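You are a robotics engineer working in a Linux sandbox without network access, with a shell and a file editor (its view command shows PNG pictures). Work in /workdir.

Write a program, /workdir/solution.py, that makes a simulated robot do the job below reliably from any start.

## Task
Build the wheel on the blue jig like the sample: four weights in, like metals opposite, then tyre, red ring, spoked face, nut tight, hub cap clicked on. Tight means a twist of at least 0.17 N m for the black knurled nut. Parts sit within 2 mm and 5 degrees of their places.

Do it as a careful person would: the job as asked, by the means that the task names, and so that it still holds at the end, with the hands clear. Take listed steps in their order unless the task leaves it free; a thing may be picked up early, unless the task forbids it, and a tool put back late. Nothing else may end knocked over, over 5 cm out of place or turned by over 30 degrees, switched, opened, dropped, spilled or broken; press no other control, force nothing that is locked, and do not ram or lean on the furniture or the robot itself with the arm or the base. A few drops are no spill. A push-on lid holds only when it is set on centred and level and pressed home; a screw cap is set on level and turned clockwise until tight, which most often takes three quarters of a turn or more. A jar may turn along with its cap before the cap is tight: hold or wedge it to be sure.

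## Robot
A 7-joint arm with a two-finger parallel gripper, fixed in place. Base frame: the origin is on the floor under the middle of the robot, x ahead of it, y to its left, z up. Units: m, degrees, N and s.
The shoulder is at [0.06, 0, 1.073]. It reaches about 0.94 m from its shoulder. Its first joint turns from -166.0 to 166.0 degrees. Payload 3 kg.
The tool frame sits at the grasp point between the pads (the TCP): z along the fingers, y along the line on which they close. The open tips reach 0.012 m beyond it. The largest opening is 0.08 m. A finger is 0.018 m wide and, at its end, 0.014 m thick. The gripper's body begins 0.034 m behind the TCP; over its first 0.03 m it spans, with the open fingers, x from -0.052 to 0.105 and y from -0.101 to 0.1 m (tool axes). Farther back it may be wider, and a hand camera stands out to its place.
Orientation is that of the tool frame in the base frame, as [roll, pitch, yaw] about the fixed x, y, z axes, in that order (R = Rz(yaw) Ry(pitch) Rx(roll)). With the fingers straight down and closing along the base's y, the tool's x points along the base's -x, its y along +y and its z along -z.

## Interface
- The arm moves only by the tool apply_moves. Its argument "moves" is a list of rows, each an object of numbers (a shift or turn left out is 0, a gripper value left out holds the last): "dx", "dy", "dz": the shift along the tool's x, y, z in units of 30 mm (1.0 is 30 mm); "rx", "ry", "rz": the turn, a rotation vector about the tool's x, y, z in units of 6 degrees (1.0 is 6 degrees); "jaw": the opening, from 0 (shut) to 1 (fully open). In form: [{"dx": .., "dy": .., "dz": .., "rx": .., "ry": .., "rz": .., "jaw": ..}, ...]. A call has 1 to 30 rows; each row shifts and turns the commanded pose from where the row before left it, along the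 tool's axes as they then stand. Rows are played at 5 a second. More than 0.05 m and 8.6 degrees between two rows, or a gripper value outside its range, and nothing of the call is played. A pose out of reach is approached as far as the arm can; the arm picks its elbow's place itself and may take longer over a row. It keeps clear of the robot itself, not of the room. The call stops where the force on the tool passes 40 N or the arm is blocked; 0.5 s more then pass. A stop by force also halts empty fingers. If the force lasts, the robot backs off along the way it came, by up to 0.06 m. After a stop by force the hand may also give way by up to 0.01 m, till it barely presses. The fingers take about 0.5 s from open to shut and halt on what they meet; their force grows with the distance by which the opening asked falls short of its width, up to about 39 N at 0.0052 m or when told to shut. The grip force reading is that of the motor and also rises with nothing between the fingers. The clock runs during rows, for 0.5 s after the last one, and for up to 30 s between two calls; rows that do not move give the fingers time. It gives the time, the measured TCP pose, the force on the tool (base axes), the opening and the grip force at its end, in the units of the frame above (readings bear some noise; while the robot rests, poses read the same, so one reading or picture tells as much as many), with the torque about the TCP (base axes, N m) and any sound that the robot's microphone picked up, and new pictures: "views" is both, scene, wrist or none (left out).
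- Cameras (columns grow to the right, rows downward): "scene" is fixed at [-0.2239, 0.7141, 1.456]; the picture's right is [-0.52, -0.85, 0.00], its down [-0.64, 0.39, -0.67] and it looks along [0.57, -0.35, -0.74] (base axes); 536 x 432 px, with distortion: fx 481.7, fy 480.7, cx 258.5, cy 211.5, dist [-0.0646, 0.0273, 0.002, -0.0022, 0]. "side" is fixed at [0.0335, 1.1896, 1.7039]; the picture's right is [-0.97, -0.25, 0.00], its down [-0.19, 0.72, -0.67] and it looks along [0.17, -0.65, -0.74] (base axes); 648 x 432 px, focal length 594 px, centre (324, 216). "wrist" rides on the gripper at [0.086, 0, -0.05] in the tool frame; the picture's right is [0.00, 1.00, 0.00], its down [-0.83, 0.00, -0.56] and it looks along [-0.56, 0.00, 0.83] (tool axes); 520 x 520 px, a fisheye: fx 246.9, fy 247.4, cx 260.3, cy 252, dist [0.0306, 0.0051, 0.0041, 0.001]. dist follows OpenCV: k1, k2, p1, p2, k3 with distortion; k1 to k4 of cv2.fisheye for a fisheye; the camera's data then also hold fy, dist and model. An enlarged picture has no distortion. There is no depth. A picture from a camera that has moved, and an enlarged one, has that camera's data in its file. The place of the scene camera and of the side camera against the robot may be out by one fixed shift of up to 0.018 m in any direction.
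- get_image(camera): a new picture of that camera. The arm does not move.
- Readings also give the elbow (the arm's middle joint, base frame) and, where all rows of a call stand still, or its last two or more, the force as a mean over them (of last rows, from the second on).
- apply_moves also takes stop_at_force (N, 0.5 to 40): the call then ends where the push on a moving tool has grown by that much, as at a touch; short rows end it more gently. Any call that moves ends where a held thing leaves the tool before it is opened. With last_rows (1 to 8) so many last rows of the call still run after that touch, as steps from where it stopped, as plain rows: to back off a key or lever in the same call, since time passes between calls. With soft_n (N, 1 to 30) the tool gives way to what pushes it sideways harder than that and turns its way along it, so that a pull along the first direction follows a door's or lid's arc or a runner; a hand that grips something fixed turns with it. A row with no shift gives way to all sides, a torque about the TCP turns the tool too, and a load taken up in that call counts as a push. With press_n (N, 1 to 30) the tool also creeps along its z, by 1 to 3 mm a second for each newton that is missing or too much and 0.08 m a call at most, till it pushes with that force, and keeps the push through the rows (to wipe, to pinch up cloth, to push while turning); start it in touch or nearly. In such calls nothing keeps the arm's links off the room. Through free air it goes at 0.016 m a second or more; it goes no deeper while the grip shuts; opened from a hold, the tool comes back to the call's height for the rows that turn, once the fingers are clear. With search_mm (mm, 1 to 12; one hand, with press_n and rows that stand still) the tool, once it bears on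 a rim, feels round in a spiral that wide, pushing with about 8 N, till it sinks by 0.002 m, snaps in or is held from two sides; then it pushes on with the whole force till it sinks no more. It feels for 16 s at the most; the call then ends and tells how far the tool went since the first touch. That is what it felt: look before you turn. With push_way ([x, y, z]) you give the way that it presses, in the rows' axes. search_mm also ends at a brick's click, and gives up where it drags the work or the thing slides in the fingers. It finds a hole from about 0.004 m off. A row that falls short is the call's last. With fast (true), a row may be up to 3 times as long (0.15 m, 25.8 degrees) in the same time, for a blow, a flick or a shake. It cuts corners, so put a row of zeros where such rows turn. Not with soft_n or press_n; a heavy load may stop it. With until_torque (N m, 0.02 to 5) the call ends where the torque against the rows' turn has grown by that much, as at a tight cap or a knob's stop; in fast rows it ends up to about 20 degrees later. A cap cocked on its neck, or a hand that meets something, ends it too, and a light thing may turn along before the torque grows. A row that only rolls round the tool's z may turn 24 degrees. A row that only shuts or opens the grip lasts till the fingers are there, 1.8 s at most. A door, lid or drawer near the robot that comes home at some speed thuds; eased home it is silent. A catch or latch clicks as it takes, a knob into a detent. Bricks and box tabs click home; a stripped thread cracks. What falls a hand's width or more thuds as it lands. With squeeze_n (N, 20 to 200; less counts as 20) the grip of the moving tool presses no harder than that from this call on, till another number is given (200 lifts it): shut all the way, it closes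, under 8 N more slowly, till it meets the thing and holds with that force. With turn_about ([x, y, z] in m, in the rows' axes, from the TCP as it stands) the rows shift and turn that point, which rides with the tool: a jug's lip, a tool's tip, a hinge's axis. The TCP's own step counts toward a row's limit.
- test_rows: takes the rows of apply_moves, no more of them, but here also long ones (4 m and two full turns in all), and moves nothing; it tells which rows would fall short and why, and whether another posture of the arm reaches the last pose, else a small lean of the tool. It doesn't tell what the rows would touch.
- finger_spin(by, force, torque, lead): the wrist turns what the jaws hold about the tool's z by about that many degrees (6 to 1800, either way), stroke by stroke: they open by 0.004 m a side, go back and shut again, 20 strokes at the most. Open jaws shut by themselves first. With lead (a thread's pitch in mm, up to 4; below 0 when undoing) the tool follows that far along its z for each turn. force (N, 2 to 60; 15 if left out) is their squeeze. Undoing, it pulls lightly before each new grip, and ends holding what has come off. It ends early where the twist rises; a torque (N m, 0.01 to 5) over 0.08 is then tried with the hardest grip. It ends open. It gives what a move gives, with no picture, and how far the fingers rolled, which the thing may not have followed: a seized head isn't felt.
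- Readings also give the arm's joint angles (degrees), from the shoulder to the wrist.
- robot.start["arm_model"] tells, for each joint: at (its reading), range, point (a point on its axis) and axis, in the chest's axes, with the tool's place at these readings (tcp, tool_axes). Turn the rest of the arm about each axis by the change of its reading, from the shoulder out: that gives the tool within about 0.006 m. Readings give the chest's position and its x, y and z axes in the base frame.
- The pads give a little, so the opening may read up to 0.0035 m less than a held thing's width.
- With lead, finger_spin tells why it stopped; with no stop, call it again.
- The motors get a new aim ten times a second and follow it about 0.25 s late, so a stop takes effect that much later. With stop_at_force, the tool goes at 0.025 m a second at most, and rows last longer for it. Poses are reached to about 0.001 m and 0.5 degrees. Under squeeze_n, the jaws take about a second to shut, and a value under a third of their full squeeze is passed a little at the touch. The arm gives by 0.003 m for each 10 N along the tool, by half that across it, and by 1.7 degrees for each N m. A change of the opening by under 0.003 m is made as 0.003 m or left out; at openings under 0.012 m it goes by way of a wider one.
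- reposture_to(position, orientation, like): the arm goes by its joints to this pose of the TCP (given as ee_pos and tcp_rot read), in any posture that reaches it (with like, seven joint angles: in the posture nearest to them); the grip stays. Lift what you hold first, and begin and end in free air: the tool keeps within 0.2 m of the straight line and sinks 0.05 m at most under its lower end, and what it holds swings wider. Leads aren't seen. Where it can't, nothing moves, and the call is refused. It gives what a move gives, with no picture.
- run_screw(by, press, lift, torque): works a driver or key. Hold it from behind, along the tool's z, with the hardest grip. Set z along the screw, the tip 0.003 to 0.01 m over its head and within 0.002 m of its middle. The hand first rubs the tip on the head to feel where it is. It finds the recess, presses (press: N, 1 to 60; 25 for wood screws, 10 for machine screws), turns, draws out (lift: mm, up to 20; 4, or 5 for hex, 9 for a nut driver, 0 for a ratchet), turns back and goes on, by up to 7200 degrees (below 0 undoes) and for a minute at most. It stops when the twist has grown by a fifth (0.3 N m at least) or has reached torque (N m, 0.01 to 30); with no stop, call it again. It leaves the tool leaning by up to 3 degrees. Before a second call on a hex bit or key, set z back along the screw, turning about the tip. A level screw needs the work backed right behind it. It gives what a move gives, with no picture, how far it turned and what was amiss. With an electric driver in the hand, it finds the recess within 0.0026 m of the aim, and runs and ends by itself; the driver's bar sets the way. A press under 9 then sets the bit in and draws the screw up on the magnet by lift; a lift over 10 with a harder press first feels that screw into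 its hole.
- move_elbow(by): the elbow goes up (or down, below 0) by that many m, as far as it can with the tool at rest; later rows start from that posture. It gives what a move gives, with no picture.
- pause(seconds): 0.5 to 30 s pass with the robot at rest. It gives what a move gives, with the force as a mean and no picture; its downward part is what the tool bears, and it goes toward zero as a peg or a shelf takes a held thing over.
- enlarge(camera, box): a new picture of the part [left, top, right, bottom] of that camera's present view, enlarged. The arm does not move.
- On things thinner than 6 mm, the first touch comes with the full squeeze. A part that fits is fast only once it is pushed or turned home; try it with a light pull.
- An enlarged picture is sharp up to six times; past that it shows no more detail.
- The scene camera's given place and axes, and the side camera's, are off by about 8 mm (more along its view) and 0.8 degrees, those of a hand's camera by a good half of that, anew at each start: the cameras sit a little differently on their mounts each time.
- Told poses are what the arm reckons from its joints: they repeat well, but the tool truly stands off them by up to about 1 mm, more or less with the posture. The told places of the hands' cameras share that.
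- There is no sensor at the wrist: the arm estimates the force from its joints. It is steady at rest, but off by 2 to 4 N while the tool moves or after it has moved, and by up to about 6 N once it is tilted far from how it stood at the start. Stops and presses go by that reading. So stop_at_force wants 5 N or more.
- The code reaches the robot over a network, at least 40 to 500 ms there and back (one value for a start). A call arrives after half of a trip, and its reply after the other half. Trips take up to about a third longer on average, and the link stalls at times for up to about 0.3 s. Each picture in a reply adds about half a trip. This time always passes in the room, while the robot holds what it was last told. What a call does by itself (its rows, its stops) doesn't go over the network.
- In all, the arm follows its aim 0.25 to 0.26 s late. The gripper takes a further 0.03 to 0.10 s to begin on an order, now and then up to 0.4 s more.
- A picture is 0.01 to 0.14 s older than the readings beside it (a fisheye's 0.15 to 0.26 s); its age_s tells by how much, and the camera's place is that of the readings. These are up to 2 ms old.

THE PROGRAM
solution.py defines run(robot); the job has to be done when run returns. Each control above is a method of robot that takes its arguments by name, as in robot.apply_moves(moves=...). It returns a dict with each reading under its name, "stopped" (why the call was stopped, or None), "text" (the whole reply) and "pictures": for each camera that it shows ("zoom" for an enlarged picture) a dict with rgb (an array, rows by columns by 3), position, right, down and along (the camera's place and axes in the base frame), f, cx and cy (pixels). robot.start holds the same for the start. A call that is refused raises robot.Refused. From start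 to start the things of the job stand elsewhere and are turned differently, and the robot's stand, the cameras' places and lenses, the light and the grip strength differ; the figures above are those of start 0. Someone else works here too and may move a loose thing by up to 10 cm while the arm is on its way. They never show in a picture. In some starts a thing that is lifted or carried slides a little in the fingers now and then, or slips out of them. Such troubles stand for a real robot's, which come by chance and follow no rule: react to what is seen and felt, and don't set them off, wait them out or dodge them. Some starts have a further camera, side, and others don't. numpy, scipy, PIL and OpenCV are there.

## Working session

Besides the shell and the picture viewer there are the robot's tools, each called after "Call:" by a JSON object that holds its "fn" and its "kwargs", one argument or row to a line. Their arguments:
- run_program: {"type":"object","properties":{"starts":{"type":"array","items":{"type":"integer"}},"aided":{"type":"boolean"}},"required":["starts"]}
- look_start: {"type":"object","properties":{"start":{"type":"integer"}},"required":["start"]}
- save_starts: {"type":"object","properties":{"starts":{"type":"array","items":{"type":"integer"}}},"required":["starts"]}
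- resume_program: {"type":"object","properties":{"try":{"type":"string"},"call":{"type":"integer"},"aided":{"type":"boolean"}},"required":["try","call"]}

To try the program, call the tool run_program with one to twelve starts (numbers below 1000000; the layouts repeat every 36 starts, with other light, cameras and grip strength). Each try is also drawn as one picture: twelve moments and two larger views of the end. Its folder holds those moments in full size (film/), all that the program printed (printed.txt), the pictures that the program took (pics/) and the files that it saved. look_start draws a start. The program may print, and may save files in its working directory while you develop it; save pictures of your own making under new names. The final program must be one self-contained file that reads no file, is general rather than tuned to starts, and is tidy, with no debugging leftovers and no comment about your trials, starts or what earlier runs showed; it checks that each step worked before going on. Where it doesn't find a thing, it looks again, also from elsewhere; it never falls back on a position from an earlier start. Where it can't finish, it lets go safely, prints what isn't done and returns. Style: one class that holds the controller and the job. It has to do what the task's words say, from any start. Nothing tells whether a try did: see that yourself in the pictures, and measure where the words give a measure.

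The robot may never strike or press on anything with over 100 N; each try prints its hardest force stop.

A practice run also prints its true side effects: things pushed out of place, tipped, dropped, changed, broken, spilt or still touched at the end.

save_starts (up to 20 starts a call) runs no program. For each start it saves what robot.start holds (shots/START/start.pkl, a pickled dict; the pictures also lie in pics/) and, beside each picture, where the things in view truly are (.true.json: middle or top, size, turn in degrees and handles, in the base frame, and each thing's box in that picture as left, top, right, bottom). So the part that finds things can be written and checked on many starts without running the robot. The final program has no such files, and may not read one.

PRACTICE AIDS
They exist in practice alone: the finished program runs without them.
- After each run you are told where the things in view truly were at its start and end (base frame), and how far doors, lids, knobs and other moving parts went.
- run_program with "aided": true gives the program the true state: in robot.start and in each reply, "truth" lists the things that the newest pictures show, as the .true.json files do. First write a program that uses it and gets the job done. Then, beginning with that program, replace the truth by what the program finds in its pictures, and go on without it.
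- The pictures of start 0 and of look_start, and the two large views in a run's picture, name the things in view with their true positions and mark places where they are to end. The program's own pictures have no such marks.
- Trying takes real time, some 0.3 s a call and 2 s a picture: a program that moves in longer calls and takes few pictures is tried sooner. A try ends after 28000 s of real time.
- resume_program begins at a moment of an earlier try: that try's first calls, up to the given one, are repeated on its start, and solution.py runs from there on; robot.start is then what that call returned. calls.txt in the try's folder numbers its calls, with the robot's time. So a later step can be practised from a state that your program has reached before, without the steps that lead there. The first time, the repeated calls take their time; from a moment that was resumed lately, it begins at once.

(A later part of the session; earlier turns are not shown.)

View /workdir/tmp/m.png

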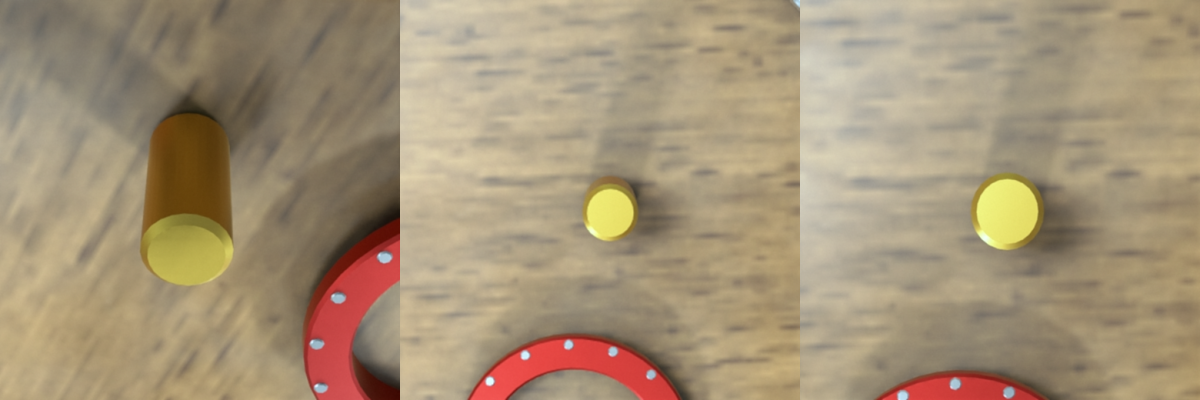

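Call:
{"fn": "run_program", "kwargs": {
  "starts": [143,155],
  "aided": true
}}

```text
start 143: the program ran to its end; ended at 594 s after 317 calls; force stops 1, the hardest at 40 N; side effects: none; picture: runs/050_start143/film.png
truly, at the start (base frame, m): brass wheel weight middle [0.604, 0.37, 0.763], turned -11.0 degrees; brass wheel weight middle [0.576, 0.274, 0.763], turned -47.0 degrees; steel wheel weight middle [0.62, 0.249, 0.763], turned 116.0 degrees; steel wheel weight middle [0.516, 0.317, 0.763], turned 82.0 degrees; knobbly crawler tyre middle [0.57, 0.164, 0.768], turned -32.0 degrees; red bead ring middle [0.4, 0.307, 0.754], turned 86.0 degrees; spoked wheel face middle [0.507, 0.41, 0.754], turned -134.0 degrees; black knurled nut middle [0.612, 0.079, 0.757], turned 67.0 degrees; yellow hub cap middle [0.505, 0.232, 0.755], turned 32.0 degrees; brake knob middle [0.383, 0.7, 0.909], turned to -0.0 degrees (shut -120.0, open 120.0); steering rate knob middle [0.378, 0.721, 0.919], turned to -0.0 degrees (shut -120.0, open 120.0); throttle rate knob middle [0.397, 0.726, 0.919], turned to -0.0 degrees (shut -120.0, open 120.0); steering trim knob middle [0.373, 0.744, 0.929], turned to -0.0 degrees (shut -120.0, open 120.0); throttle trim knob middle [0.391, 0.748, 0.929], turned to -0.0 degrees (shut -120.0, open 120.0); fresh cell middle [0.56, 0.501, 0.759], turned -45.0 degrees; fresh cell middle [0.573, 0.488, 0.759], turned -45.0 degrees
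truly, at the end (base frame, m): brass wheel weight middle [0.707, 0.171, 0.794], turned -23.0 degrees; brass wheel weight middle [0.729, 0.148, 0.794], turned -59.0 degrees; steel wheel weight middle [0.729, 0.17, 0.794], turned 47.0 degrees; steel wheel weight middle [0.707, 0.148, 0.794], turned -26.0 degrees; knobbly crawler tyre middle [0.717, 0.16, 0.794], turned -22.0 degrees; red bead ring middle [0.717, 0.159, 0.812], turned 83.0 degrees; spoked wheel face middle [0.717, 0.159, 0.816], turned -75.0 degrees; black knurled nut middle [0.718, 0.159, 0.827], turned -74.0 degrees; yellow hub cap middle [0.718, 0.159, 0.836], turned 14.0 degrees; grey rim barrel middle [0.718, 0.159, 0.799], turned -46.0 degrees; wooden weight block middle [0.647, 0.284, 0.756], turned -45.0 degrees; sample sign middle [0.803, 0.011, 0.763], turned -45.0 degrees; finished sample wheel middle [0.87, 0.078, 0.788], turned -45.0 degrees; steel parts dish middle [0.753, 0.357, 0.771], turned -45.0 degrees; parts scale tare button middle [0.947, 0.162, 0.769], slid to -0.0 (shut 0.0, open 0.002); parts scale middle [0.969, 0.262, 0.759], turned -45.0 degrees
truly, parts that move: brake knob turns from -120 (shut) to 120 (open) degrees: -0 at the start, -0 to -0 on the way, -0 at the end; steering rate knob turns from -120 (shut) to 120 (open) degrees: -0 at the start, -0 to -0 on the way, -0 at the end; throttle rate knob turns from -120 (shut) to 120 (open) degrees: -0 at the start, -0 to -0 on the way, -0 at the end; steering trim knob turns from -120 (shut) to 120 (open) degrees: -0 at the start, -0 to -0 on the way, -0 at the end; throttle trim knob turns from -120 (shut) to 120 (open) degrees: -0 at the start, -0 to -0 on the way, -0 at the end; top amber parts case right latch turns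 from 0 (shut) to 90 (open) degrees: -0 at the start, -0 to -0 on the way, -0 at the end; middle amber parts case right latch turns from 0 (shut) to 90 (open) degrees: -0 at the start, -0 to -0 on the way, -0 at the end; parts scale tare button slides from 0 (shut) to 2 (open) mm: -0 at the start, -0 to -0 on the way, -0 at the end
Trying again: the fingers didn't close on the spoked face
The wheel is built.

start 155: the program ran to its end; ended at 1704 s after 895 calls; force stops 0; side effects: none; picture: runs/050_start155/film.png
truly, at the start (base frame, m): brass wheel weight middle [0.101, 0.727, 0.763], turned -67.0 degrees; brass wheel weight middle [0.217, 0.572, 0.763], turned 22.0 degrees; steel wheel weight middle [0.229, 0.71, 0.763], turned -7.0 degrees; steel wheel weight middle [0.283, 0.707, 0.763], turned -133.0 degrees; knobbly crawler tyre middle [0.295, 0.618, 0.768], turned 4.0 degrees; red bead ring middle [0.152, 0.556, 0.754], turned -27.0 degrees; spoked wheel face middle [0.18, 0.681, 0.754], turned 1.0 degrees; black knurled nut middle [0.091, 0.647, 0.757], turned 152.0 degrees; yellow hub cap middle [0.543, 0.632, 0.755], turned 54.0 degrees
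truly, at the end (base frame, m): brass wheel weight middle [0.374, 0.721, 0.797], turned -102.0 degrees; brass wheel weight middle [0.405, 0.715, 0.802], turned -7.0 degrees; steel wheel weight middle [0.387, 0.702, 0.798], turned -119.0 degrees; steel wheel weight middle [0.392, 0.734, 0.8], turned -76.0 degrees; knobbly crawler tyre middle [0.389, 0.719, 0.799], turned -20.0 degrees; red bead ring middle [0.386, 0.718, 0.817], turned -115.0 degrees; spoked wheel face middle [0.385, 0.718, 0.821], turned 22.0 degrees; black knurled nut middle [0.384, 0.717, 0.832], turned 46.0 degrees; yellow hub cap middle [0.543, 0.632, 0.755], turned 54.0 degrees; grey rim barrel middle [0.389, 0.718, 0.804], turned -11.0 degrees; finished sample wheel middle [0.56, 0.77, 0.788], turned 0.0 degrees; sample sign middle [0.56, 0.675, 0.763], turned 0.0 degrees; wooden weight block middle [0.257, 0.758, 0.756], turned 0.0 degrees; steel parts dish middle [0.28, 0.885, 0.771], turned 0.0 degrees; parts scale tare button middle [0.555, 0.884, 0.769], slid to -0.0 (shut 0.0, open 0.002); parts scale middle [0.5, 0.97, 0.759], turned 0.0 degrees
truly, parts that move: brake knob turns from -120 (shut) to 120 (open) degrees: -0 at the start, -0 to -0 on the way, -0 at the end; throttle rate knob turns from -120 (shut) to 120 (open) degrees: -0 at the start, -0 to -0 on the way, -0 at the end; steering rate knob turns from -120 (shut) to 120 (open) degrees: -0 at the start, -0 to -0 on the way, -0 at the end; throttle trim knob turns from -120 (shut) to 120 (open) degrees: -0 at the start, -0 to -0 on the way, -0 at the end; steering trim knob turns from -120 (shut) to 120 (open) degrees: -0 at the start, -0 to -0 on the way, -0 at the end; parts scale tare button slides from 0 (shut) to 2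 (open) mm: -0 at the start, -0 to -0 on the way, -0 at the end; steering wheel turns from 0 (shut) to 35 (open) degrees: -0 at the start, -0 to -0 on the way, -0 at the end
Trying again: the arm didn't get where it was sent
Trying again: the tyre slipped out of the fingers
Trying again: the hand was stopped while it turned the nut
Trying again: the nut wasn't found
Trying again: the nut wasn't found
Trying again: the nut wasn't found
Trying again: the nut wasn't found
Giving up: the nut wasn't found
Not done: nut, hub cap
```

```bash
cd /workdir && f() { sed 's/, / /g; s/  */ /g; s/out of reach approached as far as the arm can//' | cut -c1-$1; }; grep -A45 "> screw_down" runs/050_start155/log.txt | grep -v "^      fit" | head -40 | f 200; echo; grep -B4 -m1 "didn't get" runs/050_start155/log.txt | f 260
```

```text
357s c264 > screw_down nut
stroke 36 lean 0 swings 375 95
GOAL [0.4 0.7 0.8] (np.float64(80.0) np.float64(0.0)) 374.82979803471545
V 265 6 [0.3934 0.7208 0.8634] [179.8 0.2 80.1] sw 375 [58.3 64.5 14.5 48.2 -14.3 68.7 -190.2] []
V 266 3 [0.3939 0.7211 0.8428] [-179.7 0.1 80.0] sw 375 [58.2 66.8 14.6 47.2 -14.2 67.6 -190.4] []
V 267 13 [0.3942 0.7205 0.8419] [179.8 0.2 159.6] sw 94 [76.6 67.7 -24.2 48.2 24.0 67.7 77.8] []
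V 268 1 [0.3937 0.7216 0.8412] [179.8 0.2 160.1] sw 95 [76.5 68.0 -24.1 47.6 23.9 67.9 77.5] []
V 269 12 [0.3934 0.7205 0.841] [-179.8 0.1 80.7] sw 376 [58.4 66.6 14.1 47.7 -13.9 67.1 -191.1] []
V 270 13 [0.3941 0.7209 0.8405] [179.8 0.1 159.1] sw 94 [76.6 68.1 -24.5 47.7 24.4 67.8 78.2] []
V 271 1 [0.3939 0.7211 0.8406] [179.8 0.1 159.2] sw 94 [76.6 68.1 -24.4 47.7 24.4 67.9 78.2] []
V 272 12 [0.3928 0.7214 0.8401] [-180.0 0.1 80.8] sw 376 [59.3 66.6 12.4 47.6 -12.4 66.9 -191.5] []
V 273 13 [0.3945 0.7209 0.8398] [-179.9 0.2 159.3] sw 94 [77.1 68.8 -26.0 46.9 25.8 68.7 77.7] []
V 274 1 [0.3946 0.7209 0.8398] [-179.8 -0.3 159.4] sw 94 [76.8 68.9 -25.6 46.6 26.0 68.9 77.5] []
V 275 12 [0.3934 0.7212 0.8391] [179.7 -0.3 80.4] sw 375 [59.2 66.0 12.3 48.9 -12.5 65.8 -190.9] []
V 276 13 [0.3939 0.7209 0.8386] [-179.9 0.0 159.3] sw 94 [76.1 68.5 -23.6 47.0 23.6 68.3 78.4] []
V 277 1 [0.3938 0.7209 0.8385] [-179.9 0.0 159.4] sw 94 [76.0 68.5 -23.6 46.9 23.6 68.3 78.3] []
V 278 12 [0.3937 0.7213 0.8387] [179.9 0.0 80.7] sw 376 [58.6 66.8 13.8 47.8 -14.0 66.6 -190.9] []
V 279 13 [0.3938 0.7211 0.8376] [-179.9 -0.1 159.2] sw 94 [76.4 68.8 -24.5 46.8 24.8 68.4 78.2] []
V 280 1 [0.3938 0.721 0.8376] [-179.9 -0.1 159.3] sw 94 [76.4 68.8 -24.5 46.7 24.7 68.4 78.1] []
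V 281 12 [0.3935 0.7208 0.8366] [-179.9 -0.1 80.5] sw 375 [58.6 66.7 13.6 48.1 -13.6 66.3 -191.0] []
V 282 13 [0.3937 0.7211 0.8366] [180.0 0.1 159.7] sw 95 [76.8 68.8 -25.1 47.3 25.1 68.0 77.6] []
V 283 1 [0.3931 0.7211 0.8366] [179.9 -0.1 159.5] sw 94 [76.8 68.7 -25.0 47.4 25.2 67.9 77.6] []
V 284 12 [0.3948 0.7213 0.8373] [179.8 0.1 80.6] sw 375 [59.1 67.1 12.8 47.2 -13.1 66.8 -191.3] []
V 285 13 [0.3937 0.7208 0.8361] [179.9 0.0 159.3] sw 94 [77.3 68.9 -26.2 47.4 26.4 68.1 77.6] []
V 286 1 [0.3926 0.7212 0.8351] [179.9 0.0 159.3] sw 94 [77.4 68.9 -26.2 47.5 26.4 67.9 77.6] []
V 287 12 [0.394 0.7217 0.8358] [-179.9 0.2 80.6] sw 375 [59.9 67.4 11.2 46.6 -11.2 67.0 -191.9] []
V 288 13 [0.3932 0.7207 0.8346] [-180.0 -0.2 159.8] sw 95 [76.5 68.6 -24.3 47.5 24.6 67.7 77.5] []
V 289 1 [0.394 0.7206 0.8342] [180.0 -0.1 159.7] sw 95 [76.4 68.8 -24.2 47.3 24.6 67.8 77.6] []
V 290 12 [0.3927 0.7207 0.8351] [-179.9 -0.1 80.6] sw 375 [58.5 66.8 13.9 48.3 -13.8 66.1 -190.8] []
V 291 13 [0.3942 0.7207 0.8352] [-179.7 0.3 158.9] sw 94 [76.6 69.3 -25.0 46.3 24.8 68.6 78.6] []
V 292 1 [0.3945 0.7215 0.8353] [-179.7 0.3 159.4] sw 94 [76.3 69.7 -24.8 45.5 24.6 68.9 78.3] []
V 293 12 [0.3938 0.7213 0.8353] [179.8 -0.1 80.6] sw 375 [58.6 67.0 13.7 47.9 -13.9 66.2 -190.8] []
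V 294 3 [0.3947 0.7206 0.8349] [-179.8 -0.2 71.3] sw 366 [58.9 66.6 12.7 48.4 -12.5 65.7 -182.1] []
V 295 1 [0.3947 0.7206 0.8348] [-179.8 -0.2 71.4] sw 366 [58.9 66.7 12.7 48.4 -12.5 65.8 -182.2] []
V 296 2 [0.3949 0.7206 0.835] [179.9 -0.1 64.3] sw 359 [59.5 66.8 11.7 47.9 -11.9 66.1 -175.3] []
V 297 1 [0.3949 0.7206 0.8349] [179.9 -0.1 64.4] sw 359 [59.5 66.8 11.7 47.9 -11.9 66.1 -175.4] []
V 298 3 [0.3947 0.7201 0.835] [179.8 0.1 55.5] sw 350 [60.0 66.8 10.7 47.8 -10.9 66.4 -166.8] []
V 299 1 [0.3946 0.7201 0.835] [179.8 0.1 55.7] sw 351 [60.0 66.8 10.7 47.7 -10.9 66.4 -167.0] []
V 300 2 [0.3948 0.7204 0.8352] [180.0 0.3 48.0] sw 343 [60.4 67.1 9.9 47.0 -9.8 66.9 -159.8] []
V 301 1 [0.3948 0.7203 0.8353] [180.0 0.3 48.1] sw 343 [60.3 67.1 10.0 47.0 -9.8 66.9 -159.9] []

GOAL [0. 0.5 1. ] (np.float64(97.15195712838363) np.float64(15.000000000000002)) 360.0
V 7 0 [-0.1403 -0.0002 1.4201] [-180.0 0.1 -0.1] sw 180 [155.1 -47.1 8.4 103.3 7.3 123.2 -15.0] [': row 1']
V 8 30 [0.1529 -0.2894 1.2546] [-179.9 -5.8 177.5] sw 250 [163.9 -98.8 24.7 120.0 47.7 143.5 -153.5] [': row 12 (row 12: joint 1 2 at its end (1 is at the shoulder); short by 0.041 m and 12.0 degrees)']
V 9 1 [0.1527 -0.2894 1.2547] [-179.9 -5.7 177.3] sw 250 [163.9 -98.8 24.7 120.0 47.7 143.6 -153.4] []
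PRINT Trying again: the arm didn't get where it was sent
```

```bash
cd /workdir && f() { sed 's/, / /g; s/  */ /g; s/out of reach approached as far as the arm can//' | cut -c1-$1; }; grep -A45 "> screw_down" runs/050_start143/log.txt | grep -v "^      fit" | head -36 | f 150; grep -B3 -A3 "limit at" runs/050_start143/log.txt | f 220 | head -20
```

```text
433s c248 > screw_down nut
stroke 36 lean 0 swings 370 90
GOAL [0.7 0.2 0.8] (np.float64(24.0) np.float64(0.0)) 370.47870403102417
V 249 5 [0.7207 0.1588 0.8632] [179.7 0.0 24.3] sw 371 [14.9 37.1 -1.5 96.5 0.8 46.3 -191.2] ['stops so far: 1 the hardest at 40 N']
V 250 3 [0.7202 0.1587 0.8421] [-179.9 0.2 23.9] sw 370 [14.4 39.3 -1.1 96.2 1.1 44.8 -191.0] ['stops so far: 1 the hardest at 40 N']
V 251 13 [0.72 0.1596 0.8434] [-179.8 -0.3 103.3] sw 90 [53.4 53.2 -49.1 93.5 47.1 56.2 64.4] ['stops so far: 1 the hardest at 40 N']
V 252 1 [0.7199 0.1597 0.8434] [-179.8 -0.2 103.3] sw 90 [53.4 53.1 -49.1 93.5 47.0 56.2 64.5] ['stops so far: 1 the hardest at 40 N']
V 253 12 [0.7208 0.1585 0.8389] [179.8 -0.4 24.9] sw 371 [14.4 39.4 -1.0 96.7 0.8 43.5 -191.9] ['stops so far: 1 the hardest at 40 N']
V 254 13 [0.7195 0.1594 0.8406] [-180.0 -0.2 103.5] sw 90 [53.4 53.3 -48.9 93.8 47.4 55.6 64.0] ['stops so far: 1 the hardest at 40 N']
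V 255 1 [0.7193 0.1581 0.8398] [-180.0 -0.3 103.3] sw 90 [53.3 53.3 -48.8 93.9 47.4 55.6 64.1] ['stops so far: 1 the hardest at 40 N']
V 256 12 [0.7204 0.1588 0.8404] [179.9 0.3 24.9] sw 371 [13.4 39.5 0.2 96.0 -0.5 44.8 -191.0] ['stops so far: 1 the hardest at 40 N']
V 257 13 [0.7193 0.1604 0.8411] [179.9 0.1 103.2] sw 90 [53.7 53.4 -49.0 93.7 47.2 55.6 64.6] ['stops so far: 1 the hardest at 40 N']
V 258 1 [0.7191 0.1605 0.8411] [179.8 0.1 102.8] sw 89 [53.8 53.3 -49.0 93.9 47.1 55.4 65.1] ['stops so far: 1 the hardest at 40 N']
V 259 12 [0.7207 0.1571 0.8374] [-180.0 0.0 25.1] sw 372 [14.0 39.7 -0.7 96.3 0.7 44.0 -192.2] ['stops so far: 1 the hardest at 40 N']
V 260 13 [0.7198 0.1598 0.839] [-179.9 0.0 103.1] sw 89 [53.3 53.6 -48.7 93.5 47.1 55.6 64.8] ['stops so far: 1 the hardest at 40 N']
V 261 1 [0.7197 0.1599 0.839] [-179.9 0.1 103.0] sw 89 [53.4 53.5 -48.8 93.5 47.0 55.6 64.9] ['stops so far: 1 the hardest at 40 N']
V 262 12 [0.7208 0.1579 0.8369] [-179.9 -0.1 24.7] sw 371 [14.0 39.8 -0.7 96.3 0.8 43.9 -191.8] ['stops so far: 1 the hardest at 40 N']
V 263 13 [0.7197 0.1596 0.8384] [-179.9 -0.3 103.6] sw 90 [53.1 53.5 -48.6 93.5 47.3 55.7 64.1] ['stops so far: 1 the hardest at 40 N']
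V 264 1 [0.7204 0.1589 0.8374] [180.0 -0.3 103.8] sw 90 [52.9 53.6 -48.4 93.5 47.3 55.5 63.8] ['stops so far: 1 the hardest at 40 N']
V 265 12 [0.7194 0.1582 0.8363] [179.7 -0.1 24.7] sw 371 [14.1 39.6 -0.7 96.8 0.2 43.4 -191.2] ['stops so far: 1 the hardest at 40 N']
V 266 13 [0.7201 0.1595 0.8382] [-179.5 -0.1 102.8] sw 89 [52.5 53.2 -47.9 93.1 46.2 55.8 65.5] ['stops so far: 1 the hardest at 40 N']
V 267 1 [0.72 0.1596 0.8382] [-179.6 -0.1 102.7] sw 89 [52.5 53.2 -47.8 93.2 46.1 55.6 65.6] ['stops so far: 1 the hardest at 40 N']
V 268 12 [0.7209 0.1576 0.8349] [179.9 -0.1 25.1] sw 372 [12.7 39.9 0.8 96.4 -0.9 43.5 -191.1] ['stops so far: 1 the hardest at 40 N']
V 269 13 [0.7193 0.161 0.8369] [180.0 -0.4 103.2] sw 89 [52.5 52.9 -47.4 93.7 46.4 54.9 64.9] ['stops so far: 1 the hardest at 40 N']
V 270 1 [0.7192 0.1613 0.837] [180.0 -0.3 103.1] sw 89 [52.5 52.9 -47.4 93.8 46.3 54.8 65.1] ['stops so far: 1 the hardest at 40 N']
V 271 12 [0.7213 0.1576 0.8349] [-180.0 -0.2 24.8] sw 371 [12.2 40.0 1.4 96.3 -1.2 43.6 -190.6] ['stops so far: 1 the hardest at 40 N']
V 272 13 [0.719 0.1604 0.8368] [179.9 0.0 104.6] sw 91 [52.7 53.0 -47.6 93.8 46.3 54.7 63.7] ['stops so far: 1 the hardest at 40 N']
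 c272 {} at [719. 160.4 836.8] F [-3.0 6.6 11.2] T [-0.17 -0.1 0.16] w 0.0237 40.2 
V 273 1 [0.7188 0.1604 0.8367] [179.9 0.0 104.4] sw 91 [52.8 52.9 -47.6 94.0 46.3 54.5 63.8] ['stops so far: 1 the hardest at 40 N']
V 274 12 [0.7227 0.1573 0.8349] [179.9 0.1 23.8] sw 370 [12.6 40.3 0.8 95.7 -0.9 44.1 -189.9] ['stops so far: 1 the hardest at 40 N']
V 275 13 [0.7194 0.1575 0.8362] [179.5 0.0 103.8] sw 90 [52.6 52.8 -47.5 94.3 46.4 53.9 64.0] ['stops so far: 1 the hardest at 40 N']
 c275 {} at [719.4 157.5 836.2] F [-2.8 0.7 10.1] T [-0.16 -0.11 0.11] w 0.0239 40.0 
V 276 1 [0.7194 0.1576 0.8363] [179.5 0.0 103.7] sw 90 [52.7 52.7 -47.4 94.5 46.4 53.8 64.1] ['stops so far: 1 the hardest at 40 N']
V 277 12 [0.7212 0.1586 0.8347] [-180.0 0.1 23.7] sw 370 [11.4 40.2 2.4 95.9 -2.2 44.0 -188.9] ['stops so far: 1 the hardest at 40 N']
 c277 {} at [721.2 158.6 834.7] F [3.5 1.1 8.6] T [-0.07 -0.05 -0.13] w 0.0318 0.0 
V 278 2 [0.7203 0.1596 0.8347] [-180.0 0.2 16.2] sw 363 [13.8 40.1 -0.2 96.0 0.3 44.1 -182.8] ['stops so far: 1 the hardest at 40 N']
 fit 53 q=0.44 n=68 d [ 0. -0.4 0.3] [-1.3 0.1 -0. ]
 fit 54 q=0.44 n=68 d [ 0. -0.4 0.3] [-1.3 0.1 -0. ]
 is_in True [ 0.4 -1.9 -5.5] 2.9
V 156 1 [0.7033 0.1439 0.8098] [-179.9 -0.8 -134.6] sw 213 [36.4 43.9 -26.2 99.7 25.8 43.2 -48.1] ['stops so far: 1 the hardest at 40 N' 'stopped in row 1: the force on the tool passed its limit at 40 N (the readings are
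 c156 {} at [703.3 143.9 809.8] F [-0.7 0.2 0.4] T [-0.04 -0.25 0.02] w 0.0146 0.0 stopped in row 1: the force on the tool passed its limit at 40 N (the readings are from after the stop); the c 
V 157 1 [0.703 0.1431 0.8403] [-179.9 -0.8 -134.6] sw 213 [37.2 40.5 -27.4 100.5 24.0 45.6 -47.2] ['stops so far: 1 the hardest at 40 N']
GOAL [0.7 0.1 0.9] (np.float64(-76.47216454003849) np.float64(-7.062250076880254e-31)) 271.68806742681005
V 158 1 [0.7034 0.1438 0.8536] [-180.0 -0.8 -134.7] sw 213 [37.5 39.2 -27.9 100.5 23.2 46.9 -46.6] ['stops so far: 1 the hardest at 40 N']
```

```bash
cd /workdir && wc -l src/* && cat mk.sh && cat ed.py && cat lg.sh sm.sh
```

```text
   244 src/a_geo.py
   238 src/b_vis.py
   167 src/c_map.py
    91 src/d1.py
    10 src/d2.py
   129 src/d_plan.py
    51 src/dev.py
   746 src/e_job.py
   111 src/geo.py
    18 src/x_exp.py
   122 src/z_dev.py
    29 src/z_drop.py
    89 src/z_exp.py
    27 src/z_flip.py
    19 src/z_pole.py
    14 src/z_reach.py
     4 src/z_run.py
    48 src/z_slip.py
    11 src/z_verb.py
    15 src/z_vs.py
  2183 total
#!/bin/sh
case "$1" in run) z="src/z_run.py";; "") z="src/z_dev.py";; *) z="src/z_dev.py src/z_$1.py";; esac
cat src/a_geo.py src/b_vis.py src/c_map.py src/d_plan.py src/e_job.py $z > solution.py
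python3 -m pyflakes solution.py 2>/dev/null; python3 -c "import ast;ast.parse(open('solution.py').read())"
class F:
    def __init__(s,p): s.p='src/'+p+'.py'; s.s=open(s.p).read()
    def sub(s,old,new):
        assert s.s.count(old)==1,(s.s.count(old),old[:70]); s.s=s.s.replace(old,new); open(s.p,'w').write(s.s)
    def between(s,a,b,new):
        i=s.s.index(a); j=s.s.index(b,i); s.s=s.s[:i]+new+s.s[j:]; open(s.p,'w').write(s.s)
A,B,C,D,E,Z=(F(n) for n in 'a_geo b_vis c_map d_plan e_job z_dev'.split())
#!/bin/sh
# condensed log
grep -v '^      fit' runs/$1/log.txt | sed 's/stopped in row \([0-9]*\): the force on the tool changed.*/touch/; s/  */ /g; s/\[ /[/g; s/ \]/]/g' | cut -c1-${2:-170}
#!/bin/sh
# one-run summary: only what is unusual
for d in runs/$1_*; do echo "== ${d#runs/} $(grep -h '^wheel' $d/log.txt | sed 's/  */ /g')"; sh lg.sh ${d#runs/} 400 | python3 -c "
import sys,re
last=None; out=[]; mx=0; cs=[]
for l in sys.stdin:
    l=l.rstrip()
    if l.startswith('FOUND'):
        v=[float(x) for x in re.search(r'\[(.*?)\]',l).group(1).split()]; t=float(re.search(r' t([\d.]+)',l).group(1))
        if max(map(abs,v))<1.3 and t<3: continue
    elif l.startswith(' plan'):
        m=re.search(r'cost (\d+)',l)
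        if m and int(m.group(1))<20: continue
    elif l.startswith(' sight'):
        if float(l.split()[-1])>0.42 or ' 14 ->' in l: continue
    elif re.match(r'\d+s c\d+ > (fit_part|screw_down|put_down)',l) or l.startswith(('wheel','mount',' screw_down -> True','PRINT The wheel is')): continue
    if l!=last: print(l[:${2:-125}])
    last=l
" | head -${3:-14}; done
```

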